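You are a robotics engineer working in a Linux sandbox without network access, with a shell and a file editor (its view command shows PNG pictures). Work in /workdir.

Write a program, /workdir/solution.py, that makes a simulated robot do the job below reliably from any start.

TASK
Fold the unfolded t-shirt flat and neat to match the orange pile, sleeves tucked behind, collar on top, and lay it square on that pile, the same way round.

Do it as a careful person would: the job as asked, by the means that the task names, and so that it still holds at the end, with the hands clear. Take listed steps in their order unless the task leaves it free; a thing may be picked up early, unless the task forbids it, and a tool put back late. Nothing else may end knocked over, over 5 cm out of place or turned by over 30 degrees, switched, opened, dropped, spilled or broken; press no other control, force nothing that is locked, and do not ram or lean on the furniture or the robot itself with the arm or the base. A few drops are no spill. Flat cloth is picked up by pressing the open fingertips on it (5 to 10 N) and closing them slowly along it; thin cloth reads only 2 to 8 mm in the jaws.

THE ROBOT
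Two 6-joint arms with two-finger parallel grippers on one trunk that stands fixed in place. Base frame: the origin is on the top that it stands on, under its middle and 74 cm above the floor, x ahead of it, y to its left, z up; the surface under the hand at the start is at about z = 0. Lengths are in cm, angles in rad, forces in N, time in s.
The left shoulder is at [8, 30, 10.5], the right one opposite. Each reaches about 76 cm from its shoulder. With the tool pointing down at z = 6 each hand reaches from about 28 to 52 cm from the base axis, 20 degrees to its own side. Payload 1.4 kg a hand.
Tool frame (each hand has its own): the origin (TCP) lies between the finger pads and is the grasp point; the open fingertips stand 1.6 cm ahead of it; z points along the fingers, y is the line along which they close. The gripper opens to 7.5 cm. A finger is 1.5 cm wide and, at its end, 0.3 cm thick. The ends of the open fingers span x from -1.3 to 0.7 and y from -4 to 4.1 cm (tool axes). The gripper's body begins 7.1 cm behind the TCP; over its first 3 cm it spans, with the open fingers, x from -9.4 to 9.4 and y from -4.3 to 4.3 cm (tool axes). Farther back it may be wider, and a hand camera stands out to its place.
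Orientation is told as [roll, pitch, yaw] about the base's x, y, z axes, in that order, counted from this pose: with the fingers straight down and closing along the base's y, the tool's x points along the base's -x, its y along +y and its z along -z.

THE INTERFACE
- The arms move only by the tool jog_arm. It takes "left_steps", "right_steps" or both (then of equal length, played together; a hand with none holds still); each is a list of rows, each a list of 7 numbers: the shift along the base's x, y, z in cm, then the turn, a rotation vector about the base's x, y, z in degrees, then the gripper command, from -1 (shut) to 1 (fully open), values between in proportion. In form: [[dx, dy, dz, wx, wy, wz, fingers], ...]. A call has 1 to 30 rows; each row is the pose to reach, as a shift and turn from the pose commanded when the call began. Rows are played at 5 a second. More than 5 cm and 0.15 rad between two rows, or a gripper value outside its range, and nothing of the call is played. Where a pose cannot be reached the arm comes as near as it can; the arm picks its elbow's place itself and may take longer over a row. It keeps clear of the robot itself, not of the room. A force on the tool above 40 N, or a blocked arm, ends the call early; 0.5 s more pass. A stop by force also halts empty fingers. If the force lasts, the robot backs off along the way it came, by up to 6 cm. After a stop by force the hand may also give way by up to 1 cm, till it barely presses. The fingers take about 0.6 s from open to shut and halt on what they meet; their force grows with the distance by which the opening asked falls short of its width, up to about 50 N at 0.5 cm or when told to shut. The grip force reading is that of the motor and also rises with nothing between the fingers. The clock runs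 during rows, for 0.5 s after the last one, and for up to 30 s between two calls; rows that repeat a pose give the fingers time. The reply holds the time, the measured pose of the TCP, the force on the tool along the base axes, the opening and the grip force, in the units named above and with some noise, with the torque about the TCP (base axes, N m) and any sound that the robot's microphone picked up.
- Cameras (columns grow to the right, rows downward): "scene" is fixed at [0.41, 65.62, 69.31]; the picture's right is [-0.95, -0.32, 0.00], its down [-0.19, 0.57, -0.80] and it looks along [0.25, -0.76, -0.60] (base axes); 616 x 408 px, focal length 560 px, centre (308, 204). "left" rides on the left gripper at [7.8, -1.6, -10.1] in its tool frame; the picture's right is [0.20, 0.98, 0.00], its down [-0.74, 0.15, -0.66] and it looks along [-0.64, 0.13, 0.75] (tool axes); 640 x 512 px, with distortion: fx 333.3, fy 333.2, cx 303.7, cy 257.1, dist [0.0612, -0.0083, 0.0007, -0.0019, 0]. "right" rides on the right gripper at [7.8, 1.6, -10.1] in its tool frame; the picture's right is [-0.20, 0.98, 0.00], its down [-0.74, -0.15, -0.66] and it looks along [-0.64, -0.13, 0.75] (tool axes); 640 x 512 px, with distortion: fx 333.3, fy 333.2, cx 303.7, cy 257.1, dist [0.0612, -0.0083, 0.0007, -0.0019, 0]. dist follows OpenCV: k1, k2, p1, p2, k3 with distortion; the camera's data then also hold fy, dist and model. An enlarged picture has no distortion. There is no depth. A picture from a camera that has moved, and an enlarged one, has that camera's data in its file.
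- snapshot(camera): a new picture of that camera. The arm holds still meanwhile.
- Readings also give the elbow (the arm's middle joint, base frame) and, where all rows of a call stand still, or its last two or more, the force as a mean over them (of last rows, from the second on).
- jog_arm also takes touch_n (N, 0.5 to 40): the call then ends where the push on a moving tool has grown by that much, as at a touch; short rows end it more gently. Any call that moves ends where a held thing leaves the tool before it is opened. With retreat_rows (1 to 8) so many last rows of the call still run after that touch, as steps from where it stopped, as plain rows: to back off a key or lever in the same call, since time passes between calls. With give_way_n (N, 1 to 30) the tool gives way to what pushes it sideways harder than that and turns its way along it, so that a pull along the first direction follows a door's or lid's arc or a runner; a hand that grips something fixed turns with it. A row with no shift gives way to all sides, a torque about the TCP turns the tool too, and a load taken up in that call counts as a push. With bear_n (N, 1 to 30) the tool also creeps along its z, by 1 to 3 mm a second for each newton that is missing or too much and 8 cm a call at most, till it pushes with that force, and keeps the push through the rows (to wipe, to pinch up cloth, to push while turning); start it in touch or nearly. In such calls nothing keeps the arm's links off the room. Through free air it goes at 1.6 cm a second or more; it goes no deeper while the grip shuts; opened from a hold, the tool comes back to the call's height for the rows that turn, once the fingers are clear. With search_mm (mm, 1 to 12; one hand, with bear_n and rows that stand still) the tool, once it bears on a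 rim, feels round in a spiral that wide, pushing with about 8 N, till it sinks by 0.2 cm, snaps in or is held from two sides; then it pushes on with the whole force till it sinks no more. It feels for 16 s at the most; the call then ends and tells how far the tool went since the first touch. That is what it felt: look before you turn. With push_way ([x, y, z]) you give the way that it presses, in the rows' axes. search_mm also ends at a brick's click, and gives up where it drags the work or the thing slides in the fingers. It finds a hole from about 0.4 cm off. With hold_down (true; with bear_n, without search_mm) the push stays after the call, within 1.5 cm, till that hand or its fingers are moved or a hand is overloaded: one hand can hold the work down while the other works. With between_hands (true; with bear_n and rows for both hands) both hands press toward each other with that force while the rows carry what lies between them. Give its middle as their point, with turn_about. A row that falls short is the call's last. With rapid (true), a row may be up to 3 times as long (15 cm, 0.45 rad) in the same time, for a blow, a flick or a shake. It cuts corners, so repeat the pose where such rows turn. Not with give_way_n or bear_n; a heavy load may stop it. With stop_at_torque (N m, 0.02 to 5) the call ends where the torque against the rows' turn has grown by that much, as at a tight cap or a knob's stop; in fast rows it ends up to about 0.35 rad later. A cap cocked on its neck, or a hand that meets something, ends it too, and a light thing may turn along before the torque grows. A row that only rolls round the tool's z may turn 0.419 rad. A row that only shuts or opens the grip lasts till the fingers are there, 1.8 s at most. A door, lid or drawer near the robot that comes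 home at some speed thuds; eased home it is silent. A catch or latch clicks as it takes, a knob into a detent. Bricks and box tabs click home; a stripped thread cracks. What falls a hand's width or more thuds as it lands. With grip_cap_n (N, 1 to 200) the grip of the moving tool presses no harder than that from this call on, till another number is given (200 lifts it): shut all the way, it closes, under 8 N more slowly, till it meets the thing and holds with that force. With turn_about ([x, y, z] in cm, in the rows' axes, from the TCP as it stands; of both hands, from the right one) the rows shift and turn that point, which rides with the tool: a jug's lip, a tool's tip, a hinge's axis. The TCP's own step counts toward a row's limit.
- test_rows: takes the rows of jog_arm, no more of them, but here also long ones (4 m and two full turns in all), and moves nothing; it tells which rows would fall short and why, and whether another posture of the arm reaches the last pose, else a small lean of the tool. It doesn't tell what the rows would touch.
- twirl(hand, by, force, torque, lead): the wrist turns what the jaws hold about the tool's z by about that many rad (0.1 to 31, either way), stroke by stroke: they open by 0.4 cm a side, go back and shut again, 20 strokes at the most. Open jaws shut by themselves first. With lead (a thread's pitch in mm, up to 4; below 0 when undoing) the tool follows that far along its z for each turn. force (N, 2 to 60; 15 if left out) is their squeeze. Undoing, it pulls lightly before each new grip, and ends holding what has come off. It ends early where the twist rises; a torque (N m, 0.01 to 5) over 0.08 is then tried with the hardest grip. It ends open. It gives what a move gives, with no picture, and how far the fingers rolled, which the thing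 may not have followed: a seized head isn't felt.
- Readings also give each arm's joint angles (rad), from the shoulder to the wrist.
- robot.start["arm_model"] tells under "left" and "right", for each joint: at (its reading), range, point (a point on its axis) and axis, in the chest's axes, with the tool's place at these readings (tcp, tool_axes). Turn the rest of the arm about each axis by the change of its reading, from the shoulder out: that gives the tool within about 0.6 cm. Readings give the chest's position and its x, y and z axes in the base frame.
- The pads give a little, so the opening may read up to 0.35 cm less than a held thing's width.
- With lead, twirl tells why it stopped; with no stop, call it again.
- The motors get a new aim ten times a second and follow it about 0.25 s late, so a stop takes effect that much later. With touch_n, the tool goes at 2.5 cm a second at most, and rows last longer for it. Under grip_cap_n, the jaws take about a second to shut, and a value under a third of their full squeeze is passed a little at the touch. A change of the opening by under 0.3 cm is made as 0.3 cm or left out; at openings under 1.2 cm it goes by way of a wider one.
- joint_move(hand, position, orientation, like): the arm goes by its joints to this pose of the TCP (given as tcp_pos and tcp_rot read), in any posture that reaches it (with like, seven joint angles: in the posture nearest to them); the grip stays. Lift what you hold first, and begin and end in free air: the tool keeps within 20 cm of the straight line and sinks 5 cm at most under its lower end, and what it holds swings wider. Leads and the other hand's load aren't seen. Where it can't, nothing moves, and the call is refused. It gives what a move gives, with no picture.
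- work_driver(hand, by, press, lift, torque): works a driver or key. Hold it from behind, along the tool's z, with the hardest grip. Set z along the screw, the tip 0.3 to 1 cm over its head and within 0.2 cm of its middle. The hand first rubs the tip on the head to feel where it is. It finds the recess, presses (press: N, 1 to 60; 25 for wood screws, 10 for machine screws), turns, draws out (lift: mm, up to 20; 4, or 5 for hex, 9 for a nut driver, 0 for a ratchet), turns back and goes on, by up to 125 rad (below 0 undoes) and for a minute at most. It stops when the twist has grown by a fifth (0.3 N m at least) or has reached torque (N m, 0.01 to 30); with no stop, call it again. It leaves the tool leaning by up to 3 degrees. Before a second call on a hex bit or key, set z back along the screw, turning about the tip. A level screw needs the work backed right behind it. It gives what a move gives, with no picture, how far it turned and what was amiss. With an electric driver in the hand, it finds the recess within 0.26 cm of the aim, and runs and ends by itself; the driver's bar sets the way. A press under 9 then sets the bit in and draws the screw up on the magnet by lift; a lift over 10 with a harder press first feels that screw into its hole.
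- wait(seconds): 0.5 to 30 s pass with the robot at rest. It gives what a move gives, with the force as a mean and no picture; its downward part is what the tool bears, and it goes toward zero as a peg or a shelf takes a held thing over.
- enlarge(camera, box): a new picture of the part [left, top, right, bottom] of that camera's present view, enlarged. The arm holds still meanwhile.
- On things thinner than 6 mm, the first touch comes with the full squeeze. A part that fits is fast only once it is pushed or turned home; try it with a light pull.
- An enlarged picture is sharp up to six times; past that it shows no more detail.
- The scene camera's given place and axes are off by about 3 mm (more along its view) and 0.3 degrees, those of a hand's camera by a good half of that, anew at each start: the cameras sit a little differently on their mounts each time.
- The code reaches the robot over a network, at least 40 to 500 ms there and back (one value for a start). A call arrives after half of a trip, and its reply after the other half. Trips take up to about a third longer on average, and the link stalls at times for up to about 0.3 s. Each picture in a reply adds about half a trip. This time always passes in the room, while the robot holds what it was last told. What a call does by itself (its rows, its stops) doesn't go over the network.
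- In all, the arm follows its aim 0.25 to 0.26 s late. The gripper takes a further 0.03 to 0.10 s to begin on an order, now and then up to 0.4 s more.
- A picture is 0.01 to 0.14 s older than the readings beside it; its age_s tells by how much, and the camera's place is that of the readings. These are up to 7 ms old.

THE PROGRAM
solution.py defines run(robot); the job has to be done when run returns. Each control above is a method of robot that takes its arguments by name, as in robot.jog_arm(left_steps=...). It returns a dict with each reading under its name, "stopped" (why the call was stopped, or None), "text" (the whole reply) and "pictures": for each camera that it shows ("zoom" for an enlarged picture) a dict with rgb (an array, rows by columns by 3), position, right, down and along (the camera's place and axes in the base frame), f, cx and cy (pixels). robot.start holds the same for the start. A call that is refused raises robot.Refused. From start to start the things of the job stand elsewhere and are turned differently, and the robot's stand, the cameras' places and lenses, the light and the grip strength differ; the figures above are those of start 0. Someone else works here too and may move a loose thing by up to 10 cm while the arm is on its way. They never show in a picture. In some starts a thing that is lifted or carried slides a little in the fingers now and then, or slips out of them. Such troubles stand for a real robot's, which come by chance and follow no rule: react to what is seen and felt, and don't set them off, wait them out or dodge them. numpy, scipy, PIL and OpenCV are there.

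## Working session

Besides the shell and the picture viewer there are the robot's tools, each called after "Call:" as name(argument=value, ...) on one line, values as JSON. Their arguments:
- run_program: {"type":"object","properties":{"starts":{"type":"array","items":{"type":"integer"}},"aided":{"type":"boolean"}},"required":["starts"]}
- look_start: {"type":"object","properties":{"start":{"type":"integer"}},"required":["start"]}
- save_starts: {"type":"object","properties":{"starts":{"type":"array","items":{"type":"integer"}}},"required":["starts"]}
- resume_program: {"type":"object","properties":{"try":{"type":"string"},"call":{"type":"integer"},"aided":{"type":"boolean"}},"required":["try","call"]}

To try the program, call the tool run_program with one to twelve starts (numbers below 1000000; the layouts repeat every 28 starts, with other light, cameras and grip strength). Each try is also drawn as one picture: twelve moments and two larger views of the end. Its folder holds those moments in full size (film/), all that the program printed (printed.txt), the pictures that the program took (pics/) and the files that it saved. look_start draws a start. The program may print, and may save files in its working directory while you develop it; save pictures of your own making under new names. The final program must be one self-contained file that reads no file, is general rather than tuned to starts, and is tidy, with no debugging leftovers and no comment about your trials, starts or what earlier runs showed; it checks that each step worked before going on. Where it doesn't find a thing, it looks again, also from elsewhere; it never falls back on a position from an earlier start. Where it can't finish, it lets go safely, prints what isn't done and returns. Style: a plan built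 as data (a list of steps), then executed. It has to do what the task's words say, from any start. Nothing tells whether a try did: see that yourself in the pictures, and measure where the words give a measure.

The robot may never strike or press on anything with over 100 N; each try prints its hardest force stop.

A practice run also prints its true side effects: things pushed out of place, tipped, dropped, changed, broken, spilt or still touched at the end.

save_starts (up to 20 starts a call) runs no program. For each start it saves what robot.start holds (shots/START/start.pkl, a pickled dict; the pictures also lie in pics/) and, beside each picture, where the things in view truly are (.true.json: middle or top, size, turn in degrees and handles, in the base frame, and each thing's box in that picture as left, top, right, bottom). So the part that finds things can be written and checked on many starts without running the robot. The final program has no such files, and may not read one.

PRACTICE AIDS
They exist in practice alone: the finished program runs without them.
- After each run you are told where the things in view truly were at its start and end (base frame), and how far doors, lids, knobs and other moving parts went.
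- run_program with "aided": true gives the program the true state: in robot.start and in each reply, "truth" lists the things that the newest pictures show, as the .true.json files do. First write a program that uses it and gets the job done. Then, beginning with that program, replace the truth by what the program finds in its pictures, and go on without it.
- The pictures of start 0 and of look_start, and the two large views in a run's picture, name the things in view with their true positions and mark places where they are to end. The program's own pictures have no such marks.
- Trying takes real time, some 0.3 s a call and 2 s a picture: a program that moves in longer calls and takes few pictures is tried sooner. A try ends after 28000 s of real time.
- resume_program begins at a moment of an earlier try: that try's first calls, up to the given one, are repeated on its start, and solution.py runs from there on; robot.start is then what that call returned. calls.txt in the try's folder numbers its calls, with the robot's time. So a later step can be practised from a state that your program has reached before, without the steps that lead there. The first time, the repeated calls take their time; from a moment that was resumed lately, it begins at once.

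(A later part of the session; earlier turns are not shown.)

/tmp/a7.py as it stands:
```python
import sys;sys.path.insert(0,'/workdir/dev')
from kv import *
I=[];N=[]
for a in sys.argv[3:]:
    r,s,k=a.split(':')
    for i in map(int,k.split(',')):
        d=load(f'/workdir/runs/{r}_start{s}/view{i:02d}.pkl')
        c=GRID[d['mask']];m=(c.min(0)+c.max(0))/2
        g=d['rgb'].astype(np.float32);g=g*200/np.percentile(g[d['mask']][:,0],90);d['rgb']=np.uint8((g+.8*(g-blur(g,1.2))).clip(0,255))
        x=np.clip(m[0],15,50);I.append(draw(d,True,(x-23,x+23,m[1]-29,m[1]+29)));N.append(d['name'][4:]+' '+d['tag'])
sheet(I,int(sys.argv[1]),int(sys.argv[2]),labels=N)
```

Call:
run_program(starts=[169,170,171,173,175,176,181,184,187,189,193,196], aided=true)

```text
start 169: the program ran to its end; ended at 464 s after 162 calls; force stops 0; side effects: none; picture: runs/065_start169/film.png
truly, at the start (base frame, cm): orange t-shirt middle [21.1, -11.1, 3.9], its own corners (two of the hem, then the upper outer ends) [[24.1, -6.5, 0.5], [22.4, -12.8, 0.6], [21.4, -19.7, 0.5], [18.4, -3.6, 0.5]], the middle of its top edge [20.5, -16.6, 4.5], 17% lying open; green napkin middle [43.4, -27.8, 2.0], its own corners [[36.3, -36.6, 0.6], [50.9, -35.8, 0.6], [51.2, -22.2, 0.7], [35.4, -22.8, 0.5]], 27% lying open; napkin tub middle [43.3, -34.5, 3.0], turned -90.0 degrees; red napkin middle [43.3, -41.1, 2.0], its own corners [[35.5, -46.4, 2.3], [51.3, -47.0, 0.7], [51.2, -34.7, 0.5], [35.8, -34.8, 1.0]], 24% lying open; laundry tub middle [21.6, -11.1, 3.5], turned -102.0 degrees
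truly, at the end (base frame, cm): orange t-shirt middle [17.8, 63.8, 5.6], its own corners (two of the hem, then the upper outer ends) [[25.4, 65.1, 5.3], [25.4, 62.6, 5.0], [20.0, 67.2, 5.0], [19.5, 59.5, 5.5]], the middle of its top edge [29.3, 63.2, 4.3], 25% lying open; napkin tub middle [43.3, -34.5, 3.0], turned -90.0 degrees; red napkin middle [43.3, -41.1, 2.0], its own corners [[35.5, -46.4, 2.3], [51.3, -47.0, 0.7], [51.2, -34.7, 0.5], [35.8, -34.8, 1.0]], 24% lying open; green napkin middle [43.4, -27.8, 2.0], its own corners [[36.3, -36.6, 0.6], [50.9, -35.8, 0.6], [51.2, -22.2, 0.7], [35.4, -22.8, 0.5]], 27% lying open; folded orange t-shirt middle [18.8, 63.7, 3.1], turned -92.0 degrees; laundry tub middle [21.6, -11.1, 3.5], turned -102.0 degrees
The shirt lies on the pile of 21.1 by 17.1 cm. It overhangs by 0.6 cm and leaves 0.2 cm bare at most.

start 170: the program ran to its end; ended at 689 s after 226 calls; force stops 0; side effects: none; picture: runs/065_start170/film.png
truly, at the start (base frame, cm): orange t-shirt middle [21.1, -25.0, 3.9], its own corners (two of the hem, then the upper outer ends) [[23.8, -20.2, 0.5], [22.6, -26.6, 0.6], [22.3, -33.6, 0.5], [17.8, -17.8, 0.5]], the middle of its top edge [21.2, -30.5, 4.5], 17% lying open; green napkin middle [43.4, -37.8, 2.0], its own corners [[36.3, -46.6, 0.6], [50.9, -45.8, 0.6], [51.2, -32.2, 0.7], [35.4, -32.8, 0.5]], 27% lying open; napkin tub middle [43.3, -44.5, 3.0], turned -90.0 degrees; laundry tub middle [21.7, -25.0, 3.5], turned -96.0 degrees; red napkin middle [43.3, -51.1, 2.0], its own corners [[35.5, -56.4, 2.3], [51.3, -57.0, 0.7], [51.2, -44.7, 0.5], [35.8, -44.8, 1.0]], 24% lying open; folded orange t-shirt middle [18.6, 51.6, 3.1], turned -93.0 degrees;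 folded orange t-shirt middle [19.6, 51.6, 1.0], turned -96.0 degrees; towel tub middle [43.3, 67.5, 3.0], turned -90.0 degrees; blue tea towel middle [43.7, 67.7, 2.0], its own corners [[51.2, 58.5, 1.2], [47.4, 78.1, 0.5], [35.8, 77.5, 2.2], [35.4, 58.4, 4.4]], 25% lying open
truly, at the end (base frame, cm): orange t-shirt middle [37.4, 18.6, 0.9], its own corners (two of the hem, then the upper outer ends) [[61.7, 25.2, 0.2], [51.5, -3.2, 1.3], [23.1, 4.9, 2.9], [34.8, 37.9, 3.1]], the middle of its top edge [26.1, 20.5, 0.2], 75% lying open; green napkin middle [43.4, -37.8, 2.0], its own corners [[36.3, -46.6, 0.6], [50.9, -45.8, 0.6], [51.2, -32.2, 0.7], [35.4, -32.8, 0.5]], 27% lying open; laundry tub middle [21.7, -25.0, 3.5], turned -96.0 degrees; napkin tub middle [43.3, -44.5, 3.0], turned -90.0 degrees; red napkin middle [43.3, -51.1, 2.0], its own corners [[35.5, -56.4, 2.3], [51.3, -57.0, 0.7], [51.2, -44.7, 0.5], [35.8, -44.8, 1.0]], 24% lying open
262 s, spread it by its ends: the shirt did not fall open
385 s, spread it by its ends: the shirt lies face up
686 s, lay it flat, face down: the shirt does not lie open and face down
cut

start 171: the program ran to its end; ended at 551 s after 164 calls; force stops 0; side effects: none; picture: runs/065_start171/film.png
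truly, at the start (base frame, cm): orange t-shirt middle [18.7, -3.0, 3.9], its own corners (two of the hem, then the upper outer ends) [[22.4, 1.0, 0.5], [19.7, -4.9, 0.6], [17.7, -11.6, 0.5], [17.1, 4.8, 0.5]], the middle of its top edge [17.3, -8.4, 4.5], 18% lying open; red napkin middle [43.3, -31.1, 2.0], its own corners [[35.5, -36.4, 2.3], [51.3, -37.0, 0.7], [51.2, -24.7, 0.5], [35.8, -24.8, 1.0]], 24% lying open; napkin tub middle [43.3, -24.5, 3.0], turned -90.0 degrees; green napkin middle [43.4, -17.8, 2.0], its own corners [[36.3, -26.6, 0.6], [50.9, -25.8, 0.6], [51.2, -12.2, 0.7], [35.4, -12.8, 0.5]], 27% lying open; laundry tub middle [19.2, -3.1, 3.5], turned -110.0 degrees
truly, at the end (base frame, cm): orange t-shirt middle [45.1, 25.1, 1.5], its own corners (two of the hem, then the upper outer ends) [[46.6, 40.2, 2.8], [49.2, 38.7, 2.3], [37.1, 20.8, 0.1], [31.4, 23.4, 0.5]], the middle of its top edge [45.1, 6.0, 2.0], 40% lying open; red napkin middle [43.3, -31.1, 2.0], its own corners [[35.5, -36.4, 2.3], [51.3, -37.0, 0.7], [51.2, -24.7, 0.5], [35.8, -24.8, 1.0]], 24% lying open; napkin tub middle [43.3, -24.5, 3.0], turned -90.0 degrees; green napkin middle [43.4, -17.8, 2.0], its own corners [[36.3, -26.6, 0.6], [50.9, -25.8, 0.6], [51.2, -12.2, 0.7], [35.4, -12.8, 0.5]], 27% lying open; laundry tub middle [19.2, -3.1, 3.5], turned -110.0 degrees; folded orange t-shirt middle [22.0, 61.4, 3.1], turned -85.0 degrees
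308 s, turn it over by the hem: the shirt does not lie open and face down
547 s, shake the hem off the shoulders: the shirt did not fall open
cut

start 173: the program ran to its end; ended at 507 s after 147 calls; force stops 0; side effects: none; picture: runs/065_start173/film.png
truly, at the start (base frame, cm): orange t-shirt middle [21.3, -21.5, 3.9], its own corners (two of the hem, then the upper outer ends) [[23.2, -16.3, 0.5], [22.9, -22.9, 0.6], [23.6, -29.8, 0.5], [17.0, -14.8, 0.5]], the middle of its top edge [22.0, -26.9, 4.5], 17% lying open; green napkin middle [43.4, -37.8, 2.0], its own corners [[36.3, -46.6, 0.6], [50.9, -45.8, 0.6], [51.2, -32.2, 0.7], [35.4, -32.8, 0.5]], 27% lying open; napkin tub middle [43.3, -44.5, 3.0], turned -90.0 degrees; folded orange t-shirt middle [26.3, 40.1, 3.1], turned -86.0 degrees; folded orange t-shirt middle [27.5, 40.7, 1.0], turned -89.0 degrees; laundry tub middle [21.8, -21.4, 3.5], turned -89.0 degrees; red napkin middle [43.3, -51.1, 2.0], its own corners [[35.5, -56.4, 2.3], [51.3, -57.0, 0.7], [51.2, -44.7, 0.5], [35.8, -44.8, 1.0]], 24% lying open; towel tub middle [43.3, 67.5, 3.0], turned -90.0 degrees; blue tea towel middle [43.7, 67.7, 2.0], its own corners [[51.2, 58.5, 1.2], [47.4, 78.1, 0.5], [35.8, 77.5, 2.2], [35.4, 58.4, 4.4]], 25% lying open
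truly, at the end (base frame, cm): orange t-shirt middle [47.6, 12.5, 1.5], its own corners (two of the hem, then the upper outer ends) [[49.6, -10.4, 0.2], [34.6, 0.0, 0.2], [38.4, 26.7, 0.4], [45.8, 17.6, 0.1]], the middle of its top edge [58.8, 27.1, 1.1], 46% lying open; green napkin middle [43.4, -37.8, 2.0], its own corners [[36.3, -46.6, 0.6], [50.9, -45.8, 0.6], [51.2, -32.2, 0.7], [35.4, -32.8, 0.5]], 27% lying open; napkin tub middle [43.3, -44.5, 3.0], turned -90.0 degrees; laundry tub middle [21.8, -21.4, 3.5], turned -89.0 degrees; red napkin middle [43.3, -51.1, 2.0], its own corners [[35.5, -56.4, 2.3], [51.3, -57.0, 0.7], [51.2, -44.7, 0.5], [35.8, -44.8, 1.0]], 24% lying open; folded orange t-shirt middle [26.3, 40.1, 3.1], turned -86.0 degrees; folded orange t-shirt middle [27.5, 40.7, 1.0], turned -89.0 degrees
304 s, turn it over by the hem: the shirt does not lie open and face down
502 s, spread it by its ends: the shirt did not fall open
cut

start 175: the program ran to its end; ended at 591 s after 186 calls; force stops 0; side effects: none; picture: runs/065_start175/film.png
truly, at the start (base frame, cm): orange t-shirt middle [23.1, -17.2, 3.9], its own corners (two of the hem, then the upper outer ends) [[25.7, -12.3, 0.5], [24.6, -18.8, 0.6], [24.3, -25.8, 0.5], [19.7, -10.0, 0.5]], the middle of its top edge [23.2, -22.7, 4.5], 17% lying open; green napkin middle [43.4, -27.8, 2.0], its own corners [[36.3, -36.6, 0.6], [50.9, -35.8, 0.6], [51.2, -22.2, 0.7], [35.4, -22.8, 0.5]], 27% lying open; napkin tub middle [43.3, -34.5, 3.0], turned -90.0 degrees; red napkin middle [43.3, -41.1, 2.0], its own corners [[35.5, -46.4, 2.3], [51.3, -47.0, 0.7], [51.2, -34.7, 0.5], [35.8, -34.8, 1.0]], 24% lying open; laundry tub middle [23.6, -17.1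, 3.5], turned -96.0 degrees; folded orange t-shirt middle [21.9, 50.7, 3.1], turned -72.0 degrees; folded orange t-shirt middle [22.9, 51.8, 1.0], turned -75.0 degrees
truly, at the end (base frame, cm): orange t-shirt middle [21.5, 50.8, 5.7], its own corners (two of the hem, then the upper outer ends) [[28.3, 52.5, 5.2], [29.3, 51.2, 5.0], [26.7, 49.9, 5.0], [22.4, 48.0, 6.6]], the middle of its top edge [29.9, 53.9, 4.9], 24% lying open; folded orange t-shirt middle [21.9, 50.7, 3.1], turned -72.0 degrees; folded orange t-shirt middle [22.9, 51.8, 1.0], turned -75.0 degrees; napkin tub middle [43.3, -34.5, 3.0], turned -90.0 degrees; red napkin middle [43.3, -41.1, 2.0], its own corners [[35.5, -46.4, 2.3], [51.3, -47.0, 0.7], [51.2, -34.7, 0.5], [35.8, -34.8, 1.0]], 24% lying open; green napkin middle [43.4, -27.8, 2.0], its own corners [[36.3, -36.6, 0.6], [50.9, -35.8, 0.6], [51.2, -22.2, 0.7], [35.4, -22.8, 0.5]], 27% lying open; laundry tub middle [23.6, -17.1, 3.5], turned -96.0 degrees; towel tub middle [43.3, 77.5, 3.0], turned -90.0 degrees; blue tea towel middle [43.7, 77.7, 2.0], its own corners [[51.2, 68.5, 1.2], [47.4, 88.1, 0.5], [35.8, 87.5, 2.2], [35.4, 68.4, 4.4]], 25% lying open
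The shirt lies on the pile of 21.2 by 17.8 cm. It overhangs by 1.6 cm and leaves 0.0 cm bare at most.

start 176: the program ran to its end; ended at 501 s after 178 calls; force stops 0; side effects: none; picture: runs/065_start176/film.png
truly, at the start (base frame, cm): orange t-shirt middle [19.2, -1.1, 3.9], its own corners (two of the hem, then the upper outer ends) [[20.5, 4.3, 0.5], [21.1, -2.2, 0.6], [22.6, -9.0, 0.5], [14.1, 5.0, 0.5]], the middle of its top edge [20.7, -6.4, 4.5], 17% lying open; red napkin middle [43.3, -31.1, 2.0], its own corners [[35.5, -36.4, 2.3], [51.3, -37.0, 0.7], [51.2, -24.7, 0.5], [35.8, -24.8, 1.0]], 24% lying open; napkin tub middle [43.3, -24.5, 3.0], turned -90.0 degrees; green napkin middle [43.4, -17.8, 2.0], its own corners [[36.3, -26.6, 0.6], [50.9, -25.8, 0.6], [51.2, -12.2, 0.7], [35.4, -12.8, 0.5]], 27% lying open; laundry tub middle [19.7, -0.9, 3.5], turned -81.0 degrees
truly, at the end (base frame, cm): orange t-shirt middle [43.1, 27.0, 1.0], its own corners (two of the hem, then the upper outer ends) [[30.2, 28.2, 0.7], [46.1, 3.4, 0.1], [23.9, 16.4, 0.6], [54.2, 48.6, 1.0]], the middle of its top edge [36.9, 38.7, 0.2], 51% lying open; red napkin middle [43.3, -31.1, 2.0], its own corners [[35.5, -36.4, 2.3], [51.3, -37.0, 0.7], [51.2, -24.7, 0.5], [35.8, -24.8, 1.0]], 24% lying open; napkin tub middle [43.3, -24.5, 3.0], turned -90.0 degrees; green napkin middle [43.4, -17.8, 2.0], its own corners [[36.3, -26.6, 0.6], [50.9, -25.8, 0.6], [51.2, -12.2, 0.7], [35.4, -12.8, 0.5]], 27% lying open; folded orange t-shirt middle [18.2, 73.9, 3.1], turned -88.0 degrees; folded orange t-shirt middle [19.2, 74.4, 1.0], turned -91.0 degrees; laundry tub middle [19.7, -0.9, 3.5], turned -81.0 degrees
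281 s, turn it over by the hem: the shirt does not lie open and face down
394 s, draw it out: the pinch caught nothing
497 s, shake the hem off the shoulders: an end of the shirt does not lie clear on the table
cut

start 181: the program ran to its end; ended at 623 s after 194 calls; force stops 0; side effects: none; picture: runs/065_start181/film.png
truly, at the start (base frame, cm): orange t-shirt middle [20.8, -27.0, 3.9], its own corners (two of the hem, then the upper outer ends) [[22.7, -21.8, 0.5], [22.5, -28.4, 0.6], [23.2, -35.3, 0.5], [16.4, -20.4, 0.5]], the middle of its top edge [21.7, -32.4, 4.5], 17% lying open; green napkin middle [43.4, -37.8, 2.0], its own corners [[36.3, -46.6, 0.6], [50.9, -45.8, 0.6], [51.2, -32.2, 0.7], [35.4, -32.8, 0.5]], 27% lying open; napkin tub middle [43.3, -44.5, 3.0], turned -90.0 degrees; laundry tub middle [21.3, -26.9, 3.5], turned -88.0 degrees; red napkin middle [43.3, -51.1, 2.0], its own corners [[35.5, -56.4, 2.3], [51.3, -57.0, 0.7], [51.2, -44.7, 0.5], [35.8, -44.8, 1.0]], 24% lying open; towel tub middle [43.3, 67.5, 3.0], turned -90.0 degrees; blue tea towel middle [43.7, 67.7, 2.0], its own corners [[51.2, 58.5, 1.2], [47.4, 78.1, 0.5], [35.8, 77.5, 2.2], [35.4, 58.4, 4.4]], 25% lying open
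truly, at the end (base frame, cm): orange t-shirt middle [46.9, 16.7, 0.7], its own corners (two of the hem, then the upper outer ends) [[63.5, 21.6, 2.2], [49.2, -2.8, 1.0], [26.0, 11.5, 1.7], [53.4, 33.0, 0.4]], the middle of its top edge [32.5, 29.5, 0.4], 74% lying open; green napkin middle [43.4, -37.8, 2.0], its own corners [[36.3, -46.6, 0.6], [50.9, -45.8, 0.6], [51.2, -32.2, 0.7], [35.4, -32.8, 0.5]], 27% lying open; laundry tub middle [21.3, -26.9, 3.5], turned -88.0 degrees; napkin tub middle [43.3, -44.5, 3.0], turned -90.0 degrees; red napkin middle [43.3, -51.1, 2.0], its own corners [[35.5, -56.4, 2.3], [51.3, -57.0, 0.7], [51.2, -44.7, 0.5], [35.8, -44.8, 1.0]], 24% lying open; folded orange t-shirt middle [18.9, 51.1, 3.1], turned -86.0 degrees; folded orange t-shirt middle [20.1, 51.8, 1.0], turned -89.0 degrees
277 s, spread it by its ends: the shirt did not fall open
409 s, spread it by its ends: the shirt lies face up
619 s, turn it over by the hem: the shirt does not lie open and face down
cut

start 184: the program ran to its end; ended at 580 s after 192 calls; force stops 0; side effects: none; picture: runs/065_start184/film.png
truly, at the start (base frame, cm): orange t-shirt middle [22.8, -19.7, 3.9], its own corners (two of the hem, then the upper outer ends) [[24.3, -14.4, 0.5], [24.5, -20.9, 0.6], [25.7, -27.8, 0.5], [18.0, -13.3, 0.5]], the middle of its top edge [23.9, -25.0, 4.5], 17% lying open; green napkin middle [43.4, -37.8, 2.0], its own corners [[36.3, -46.6, 0.6], [50.9, -45.8, 0.6], [51.2, -32.2, 0.7], [35.4, -32.8, 0.5]], 27% lying open; napkin tub middle [43.3, -44.5, 3.0], turned -90.0 degrees; folded orange t-shirt middle [26.0, 42.2, 3.1], turned -93.0 degrees; folded orange t-shirt middle [27.0, 42.2, 1.0], turned -96.0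 degrees; laundry tub middle [23.3, -19.5, 3.5], turned -84.0 degrees; red napkin middle [43.3, -51.1, 2.0], its own corners [[35.5, -56.4, 2.3], [51.3, -57.0, 0.7], [51.2, -44.7, 0.5], [35.8, -44.8, 1.0]], 24% lying open; towel tub middle [43.3, 67.5, 3.0], turned -90.0 degrees
truly, at the end (base frame, cm): orange t-shirt middle [36.9, 8.2, 0.8], its own corners (two of the hem, then the upper outer ends) [[60.9, 14.3, 2.4], [43.3, -8.1, 0.6], [18.0, -2.8, 2.1], [39.8, 25.9, 0.5]], the middle of its top edge [19.4, 17.4, 0.2], 76% lying open; green napkin middle [43.4, -37.8, 2.0], its own corners [[36.3, -46.6, 0.6], [50.9, -45.8, 0.6], [51.2, -32.2, 0.7], [35.4, -32.8, 0.5]], 27% lying open; napkin tub middle [43.3, -44.5, 3.0], turned -90.0 degrees; laundry tub middle [23.3, -19.5, 3.5], turned -84.0 degrees; red napkin middle [43.3, -51.1, 2.0], its own corners [[35.5, -56.4, 2.3], [51.3, -57.0, 0.7], [51.2, -44.7, 0.5], [35.8, -44.8, 1.0]], 24% lying open
261 s, spread it by its ends: the shirt lies face up
392 s, turn it over by the hem: a move fell short
577 s, turn it over by the hem: the shirt does not lie open and face down
cut

start 187: the program ran to its end; ended at 499 s after 164 calls; force stops 0; side effects: none; picture: runs/065_start187/film.png
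truly, at the start (base frame, cm): orange t-shirt middle [21.2, -3.1, 3.9], its own corners (two of the hem, then the upper outer ends) [[24.0, 1.7, 0.5], [22.6, -4.8, 0.6], [22.1, -11.7, 0.5], [18.1, 4.2, 0.5]], the middle of its top edge [21.1, -8.6, 4.5], 17% lying open; red napkin middle [43.3, -31.1, 2.0], its own corners [[35.5, -36.4, 2.3], [51.3, -37.0, 0.7], [51.2, -24.7, 0.5], [35.8, -24.8, 1.0]], 24% lying open; napkin tub middle [43.3, -24.5, 3.0], turned -90.0 degrees; green napkin middle [43.4, -17.8, 2.0], its own corners [[36.3, -26.6, 0.6], [50.9, -25.8, 0.6], [51.2, -12.2, 0.7], [35.4, -12.8, 0.5]], 27% lying open; laundry tub middle [21.7, -3.1, 3.5], turned -98.0 degrees
truly, at the end (base frame, cm): orange t-shirt middle [47.5, 23.9, 1.3], its own corners (two of the hem, then the upper outer ends) [[59.0, 45.1, 0.2], [41.4, 39.5, 0.2], [34.6, 14.7, 0.7], [36.9, 23.2, 0.1]], the middle of its top edge [48.5, 3.1, 1.3], 45% lying open; red napkin middle [43.3, -31.1, 2.0], its own corners [[35.5, -36.4, 2.3], [51.3, -37.0, 0.7], [51.2, -24.7, 0.5], [35.8, -24.8, 1.0]], 24% lying open; napkin tub middle [43.3, -24.5, 3.0], turned -90.0 degrees; green napkin middle [43.4, -17.8, 2.0], its own corners [[36.3, -26.6, 0.6], [50.9, -25.8, 0.6], [51.2, -12.2, 0.7], [35.4, -12.8, 0.5]], 27% lying open; laundry tub middle [21.7, -3.1, 3.5], turned -98.0 degrees
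292 s, turn it over by the hem: the shirt does not lie open and face down
398 s, spread it by its ends: the shirt did not fall open
495 s, spread it by its ends: the shirt did not fall open
cut

start 189: the program ran to its end; ended at 715 s after 244 calls; force stops 0; side effects: none; picture: runs/065_start189/film.png
truly, at the start (base frame, cm): orange t-shirt middle [19.9, -6.3, 3.9], its own corners (two of the hem, then the upper outer ends) [[22.3, -1.4, 0.5], [21.4, -7.8, 0.6], [21.4, -14.8, 0.5], [16.2, 0.7, 0.5]], the middle of its top edge [20.2, -11.8, 4.5], 17% lying open; red napkin middle [43.3, -31.1, 2.0], its own corners [[35.5, -36.4, 2.3], [51.3, -37.0, 0.7], [51.2, -24.7, 0.5], [35.8, -24.8, 1.0]], 24% lying open; napkin tub middle [43.3, -24.5, 3.0], turned -90.0 degrees; green napkin middle [43.4, -17.8, 2.0], its own corners [[36.3, -26.6, 0.6], [50.9, -25.8, 0.6], [51.2, -12.2, 0.7], [35.4, -12.8, 0.5]], 27% lying open; laundry tub middle [20.4, -6.2, 3.5], turned -94.0 degrees
truly, at the end (base frame, cm): orange t-shirt middle [19.1, 63.7, 5.8], its own corners (two of the hem, then the upper outer ends) [[24.7, 64.1, 5.5], [27.7, 59.6, 5.1], [20.1, 63.0, 6.3], [20.8, 59.0, 7.1]], the middle of its top edge [29.3, 59.5, 4.6], 25% lying open; red napkin middle [43.3, -31.1, 2.0], its own corners [[35.5, -36.4, 2.3], [51.3, -37.0, 0.7], [51.2, -24.7, 0.5], [35.8, -24.8, 1.0]], 24% lying open; folded orange t-shirt middle [19.9, 63.6, 3.1], turned -100.0 degrees; napkin tub middle [43.3, -24.5, 3.0], turned -90.0 degrees; folded orange t-shirt middle [20.8, 63.4, 1.0], turned -102.0 degrees; green napkin middle [43.4, -17.8, 2.0], its own corners [[36.3, -26.6, 0.6], [50.9, -25.8, 0.6], [51.2, -12.2, 0.7], [35.4, -12.8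, 0.5]], 27% lying open; laundry tub middle [20.4, -6.3, 3.5], turned -94.0 degrees
286 s, turn it over by the hem: the shirt does not lie open and face down
387 s, spread it by its ends: the shirt did not fall open
The shirt lies on the pile of 20.9 by 17.6 cm. It overhangs by 0.9 cm and leaves 0.4 cm bare at most.

start 193: the program ran to its end; ended at 489 s after 157 calls; force stops 0; side effects: none; picture: runs/065_start193/film.png
truly, at the start (base frame, cm): orange t-shirt middle [20.7, -8.0, 3.9], its own corners (two of the hem, then the upper outer ends) [[21.5, -2.6, 0.5], [22.6, -9.0, 0.6], [24.7, -15.7, 0.5], [15.1, -2.4, 0.5]], the middle of its top edge [22.6, -13.2, 4.5], 17% lying open; red napkin middle [43.3, -31.1, 2.0], its own corners [[35.5, -36.4, 2.3], [51.3, -37.0, 0.7], [51.2, -24.7, 0.5], [35.8, -24.8, 1.0]], 24% lying open; napkin tub middle [43.3, -24.5, 3.0], turned -90.0 degrees; green napkin middle [43.4, -17.8, 2.0], its own corners [[36.3, -26.6, 0.6], [50.9, -25.8, 0.6], [51.2, -12.2, 0.7], [35.4, -12.8, 0.5]], 27% lying open; laundry tub middle [21.2, -7.8, 3.5], turned -77.0 degrees
truly, at the end (base frame, cm): orange t-shirt middle [49.2, 21.5, 1.5], its own corners (two of the hem, then the upper outer ends) [[44.3, 18.3, 0.2], [51.7, 0.3, 0.5], [46.5, 1.7, 1.2], [57.5, 45.3, 1.2]], the middle of its top edge [50.0, 22.9, 0.2], 36% lying open; red napkin middle [43.3, -31.1, 2.0], its own corners [[35.5, -36.4, 2.3], [51.3, -37.0, 0.7], [51.2, -24.7, 0.5], [35.8, -24.8, 1.0]], 24% lying open; napkin tub middle [43.3, -24.5, 3.0], turned -90.0 degrees; green napkin middle [43.4, -17.8, 2.0], its own corners [[36.3, -26.6, 0.6], [50.9, -25.8, 0.6], [51.2, -12.2, 0.7], [35.4, -12.8, 0.5]], 27% lying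 open; laundry tub middle [21.2, -7.8, 3.5], turned -77.0 degrees
288 s, spread it by its ends: the shirt did not fall open
396 s, spread it by its ends: the shirt lies face up
486 s, spread it by its ends: the shirt did not fall open
cut

start 196: the program ran to its end; ended at 774 s after 258 calls; force stops 0; side effects: none; picture: runs/065_start196/film.png
truly, at the start (base frame, cm): orange t-shirt middle [20.2, 0.0, 3.9], its own corners (two of the hem, then the upper outer ends) [[22.7, 4.9, 0.5], [21.7, -1.6, 0.6], [21.6, -8.6, 0.5], [16.6, 7.1, 0.5]], the middle of its top edge [20.4, -5.5, 4.5], 17% lying open; red napkin middle [43.3, -31.1, 2.0], its own corners [[35.5, -36.4, 2.3], [51.3, -37.0, 0.7], [51.2, -24.7, 0.5], [35.8, -24.8, 1.0]], 24% lying open; napkin tub middle [43.3, -24.5, 3.0], turned -90.0 degrees; green napkin middle [43.4, -17.8, 2.0], its own corners [[36.3, -26.6, 0.6], [50.9, -25.8, 0.6], [51.2, -12.2, 0.7], [35.4, -12.8, 0.5]], 27% lying open; laundry tub middle [20.7, 0.0, 3.5], turned -95.0 degrees
truly, at the end (base frame, cm): orange t-shirt middle [18.5, 64.1, 5.2], its own corners (two of the hem, then the upper outer ends) [[24.3, 67.2, 5.4], [23.3, 61.1, 5.8], [20.4, 54.1, 2.1], [18.3, 70.7, 5.0]], the middle of its top edge [30.4, 65.8, 3.8], 32% lying open; red napkin middle [43.3, -31.1, 2.0], its own corners [[35.5, -36.4, 2.3], [51.3, -37.0, 0.7], [51.2, -24.7, 0.5], [35.8, -24.8, 1.0]], 24% lying open; folded orange t-shirt middle [18.3, 64.5, 3.1], turned -98.0 degrees; napkin tub middle [43.3, -24.5, 3.0], turned -90.0 degrees; green napkin middle [43.4, -17.8, 2.0], its own corners [[36.3, -26.6, 0.6], [50.9, -25.8, 0.6], [51.2, -12.2, 0.7], [35.4, -12.8, 0.5]], 27% lying open; laundry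 tub middle [20.7, 0.0, 3.5], turned -95.0 degrees
289 s, spread it by its ends: the shirt did not fall open
346 s, spread it by its ends: an end of the shirt does not lie clear on the table
442 s, spread it by its ends: the shirt did not fall open
770 s, check that it lies square on the pile: the shirt on the pile is wrong in its size and print and place and turn
cut
```

```bash
cd /workdir; A=$(grep -H "KEEP.*turn_over" runs/065*/log.txt | sed -E 's/runs.065_start([0-9]+).log.txt: +KEEP ([0-9]+).*/\1 \2/' | awk '{printf "065:%s:%d,%d ",$1,$2-1,$2}'); echo $A; python /tmp/a7.py 6 270 $A; python /tmp/a6.py 065 | cut -c1-200
```

```text
065:170:13,14 065:171:4,5 065:173:4,5 065:175:4,5 065:176:4,5 065:181:13,14 065:184:12,13 065:187:4,5 065:189:4,5
69: .s28 sh48 => [4] OPEN n0.98 sh0.96 sl0.79 1149
    FLAT
70: .N23 .h42 hs48 => [5] no n0.85 sh0.58 sl0.07 629
    .h44 hs49 => [9] OPEN/up n0.99 sh0.89 sl0.70 886
    sh49 => [12] OPEN n0.99 sh0.93 sl0.48 666
    FLAT FLAT
71: .s23 sS45 => [4] no n0.85 sh0.35 sl0.09 1041
    HN46 .N28 Nh44 .N45 => [10] OPEN n0.87 sh0.46 sl0.67 605
73: Ss29 sS45 => [4] no n0.87 sh0.69 sl0.15 959
    sh44 N.41 .N42 N.45 => [10] no n0.84 sh0.44 sl0.12 673
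75: .s27 sS48 => [4] no n0.90 sh0.30 sl0.07 1055
    FLAT
76: .s28 sS46 => [4] no n0.79 sh0.37 sl0.08 1024
    s.46 Nh43 hN44 hs42 sS48 => [12] OPEN n0.79 sh0.79 sl0.63 762
81: .s24 sh44 hs46 => [5] no n0.93 sh0.48 sl0.06 573
    .h43 hs48 => [9] OPEN/up n0.98 sh0.85 sl0.72 953
    sh48 => [12] OPEN n0.99 sh0.94 sl0.61 815
84: .s26 sS43 SH51 => [5] OPEN/up n0.86 sh0.91 sl0.57 1029
    sS47 => [8] no/up n0.99 sh0.24 sl0.58 1093
    Ss43 sS46 => [12] no n0.86 sh0.78 sl0.13 1011
87: .s30 sS46 => [4] no n0.83 sh0.42 sl0.07 1087
    HS50 Nh47 => [8] no n0.79 sh0.52 sl0.20 691
    HN48 => [11] no n0.89 sh0.30 sl0.48 666
89: .s29 sS46 => [4] no n0.84 sh0.35 sl0.07 1059
    H.47 N.45 => [8] no n0.73 sh0.34 sl0.40 612
    sh49 => [11] OPEN n0.99 sh0.87 sl0.63 876
    FLAT
93: .s24 sS43 SH51 => [5] no n0.90 sh0.30 sl0.42 573
    hs50 => [8] OPEN/up n0.98 sh0.88 sl0.68 1134
    sh48 => [11] no/up n0.75 sh0.79 sl0.52 531
96: .s23 sS44 SH49 => [5] no n0.95 sh0.53 sl0.72 568
    sh46 sS47 SH46 => [10] no n0.83 sh0.06 sl0.29 463
    sh48 => [13] OPEN n0.49 sh0.73 sl0.73 940
    FLAT
```

View /tmp/m.png

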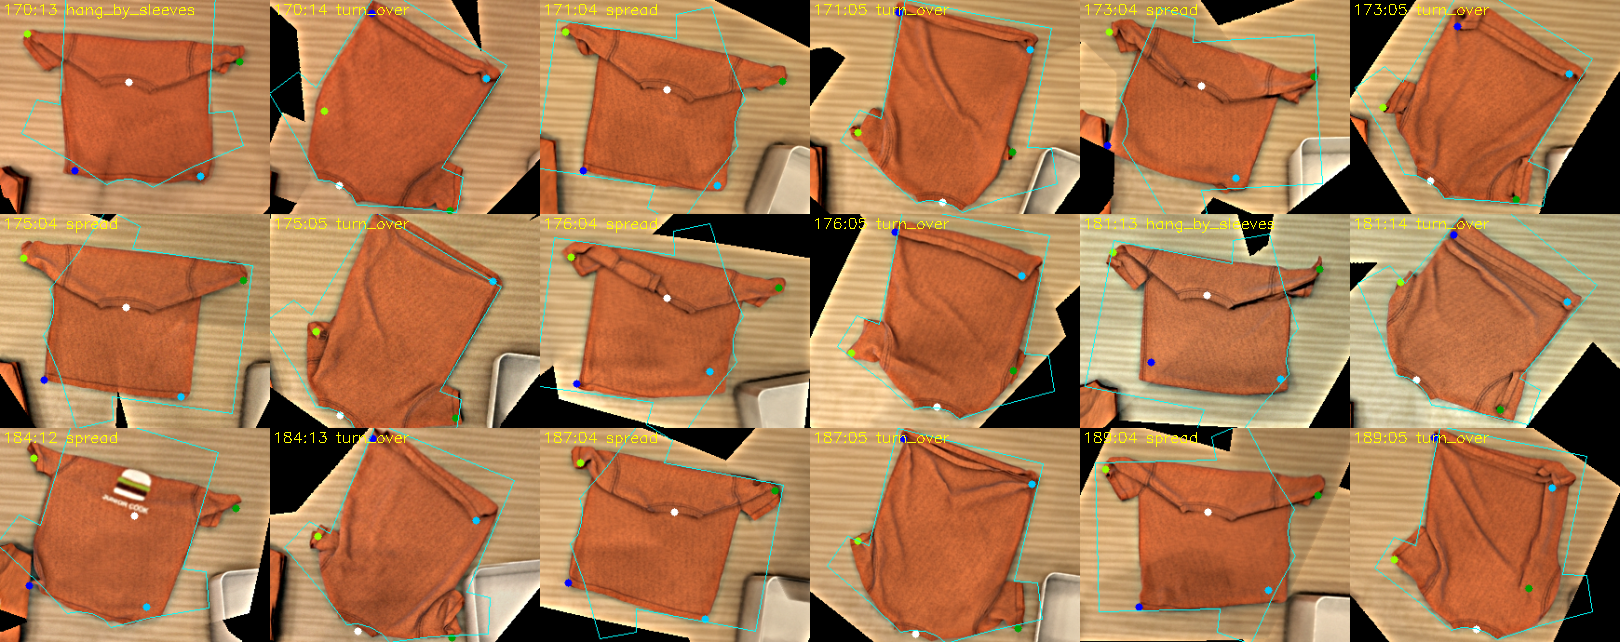

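```bash
cd /workdir && python /tmp/a7.py 6 270 065:170:12,14,15,16 065:175:5,6 065:184:8 065:176:12 065:171:10,11 065:196:13,14 065:196:5,10 065:193:5,11 065:181:5 065:170:5; ls runs | grep -E "^0(1[6-9]|2[0-1])"; for r in 017 018 019 020; do echo $r; ls runs/${r}_start*/pics | grep png | tail -4 | tr '\n' ' '; done; grep -E "^STEP|^t=" runs/065_start175/log.txt | awk '/^STEP/{if(n)printf "%s sim %.0f real %.0f\n",n,s,r; n=$2;s=0;r=0;next}{split($3,a,"/"); if($1!=p){r+=a[1];s+=a[2]};p=$1}'
```

```text
016_start27
017_start27
018_start27
019_start27
020_start27
021_start27
017
188_left.png 190_left.png 193_left.png 197_scene.png 018
118_scene.png 128_scene.png 130_scene.png 019
136_scene.png 138_scene.png 144_left.png 145_scene.png 020
130_scene.png 132_scene.png 138_left.png 139_scene.png survey sim 85 real 45
take_out sim 61 real 310
draw_out sim 59 real 229
spread sim 55 real 296
hang_by_sleeves sim 0 real 0
turn_over sim 54 real 249
lay_flat sim 52 real 241
fold_hem sim 38 real 159
fold_sleeve sim 29 real 167
fold_hem sim 35 real 195
fold_sleeve sim 33 real 249
check_strip sim 0 real 0
fold_in_half sim 39 real 471
find_pile sim 8 real 8
check_pack sim 5 real 5
stack sim 22 real 167
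```

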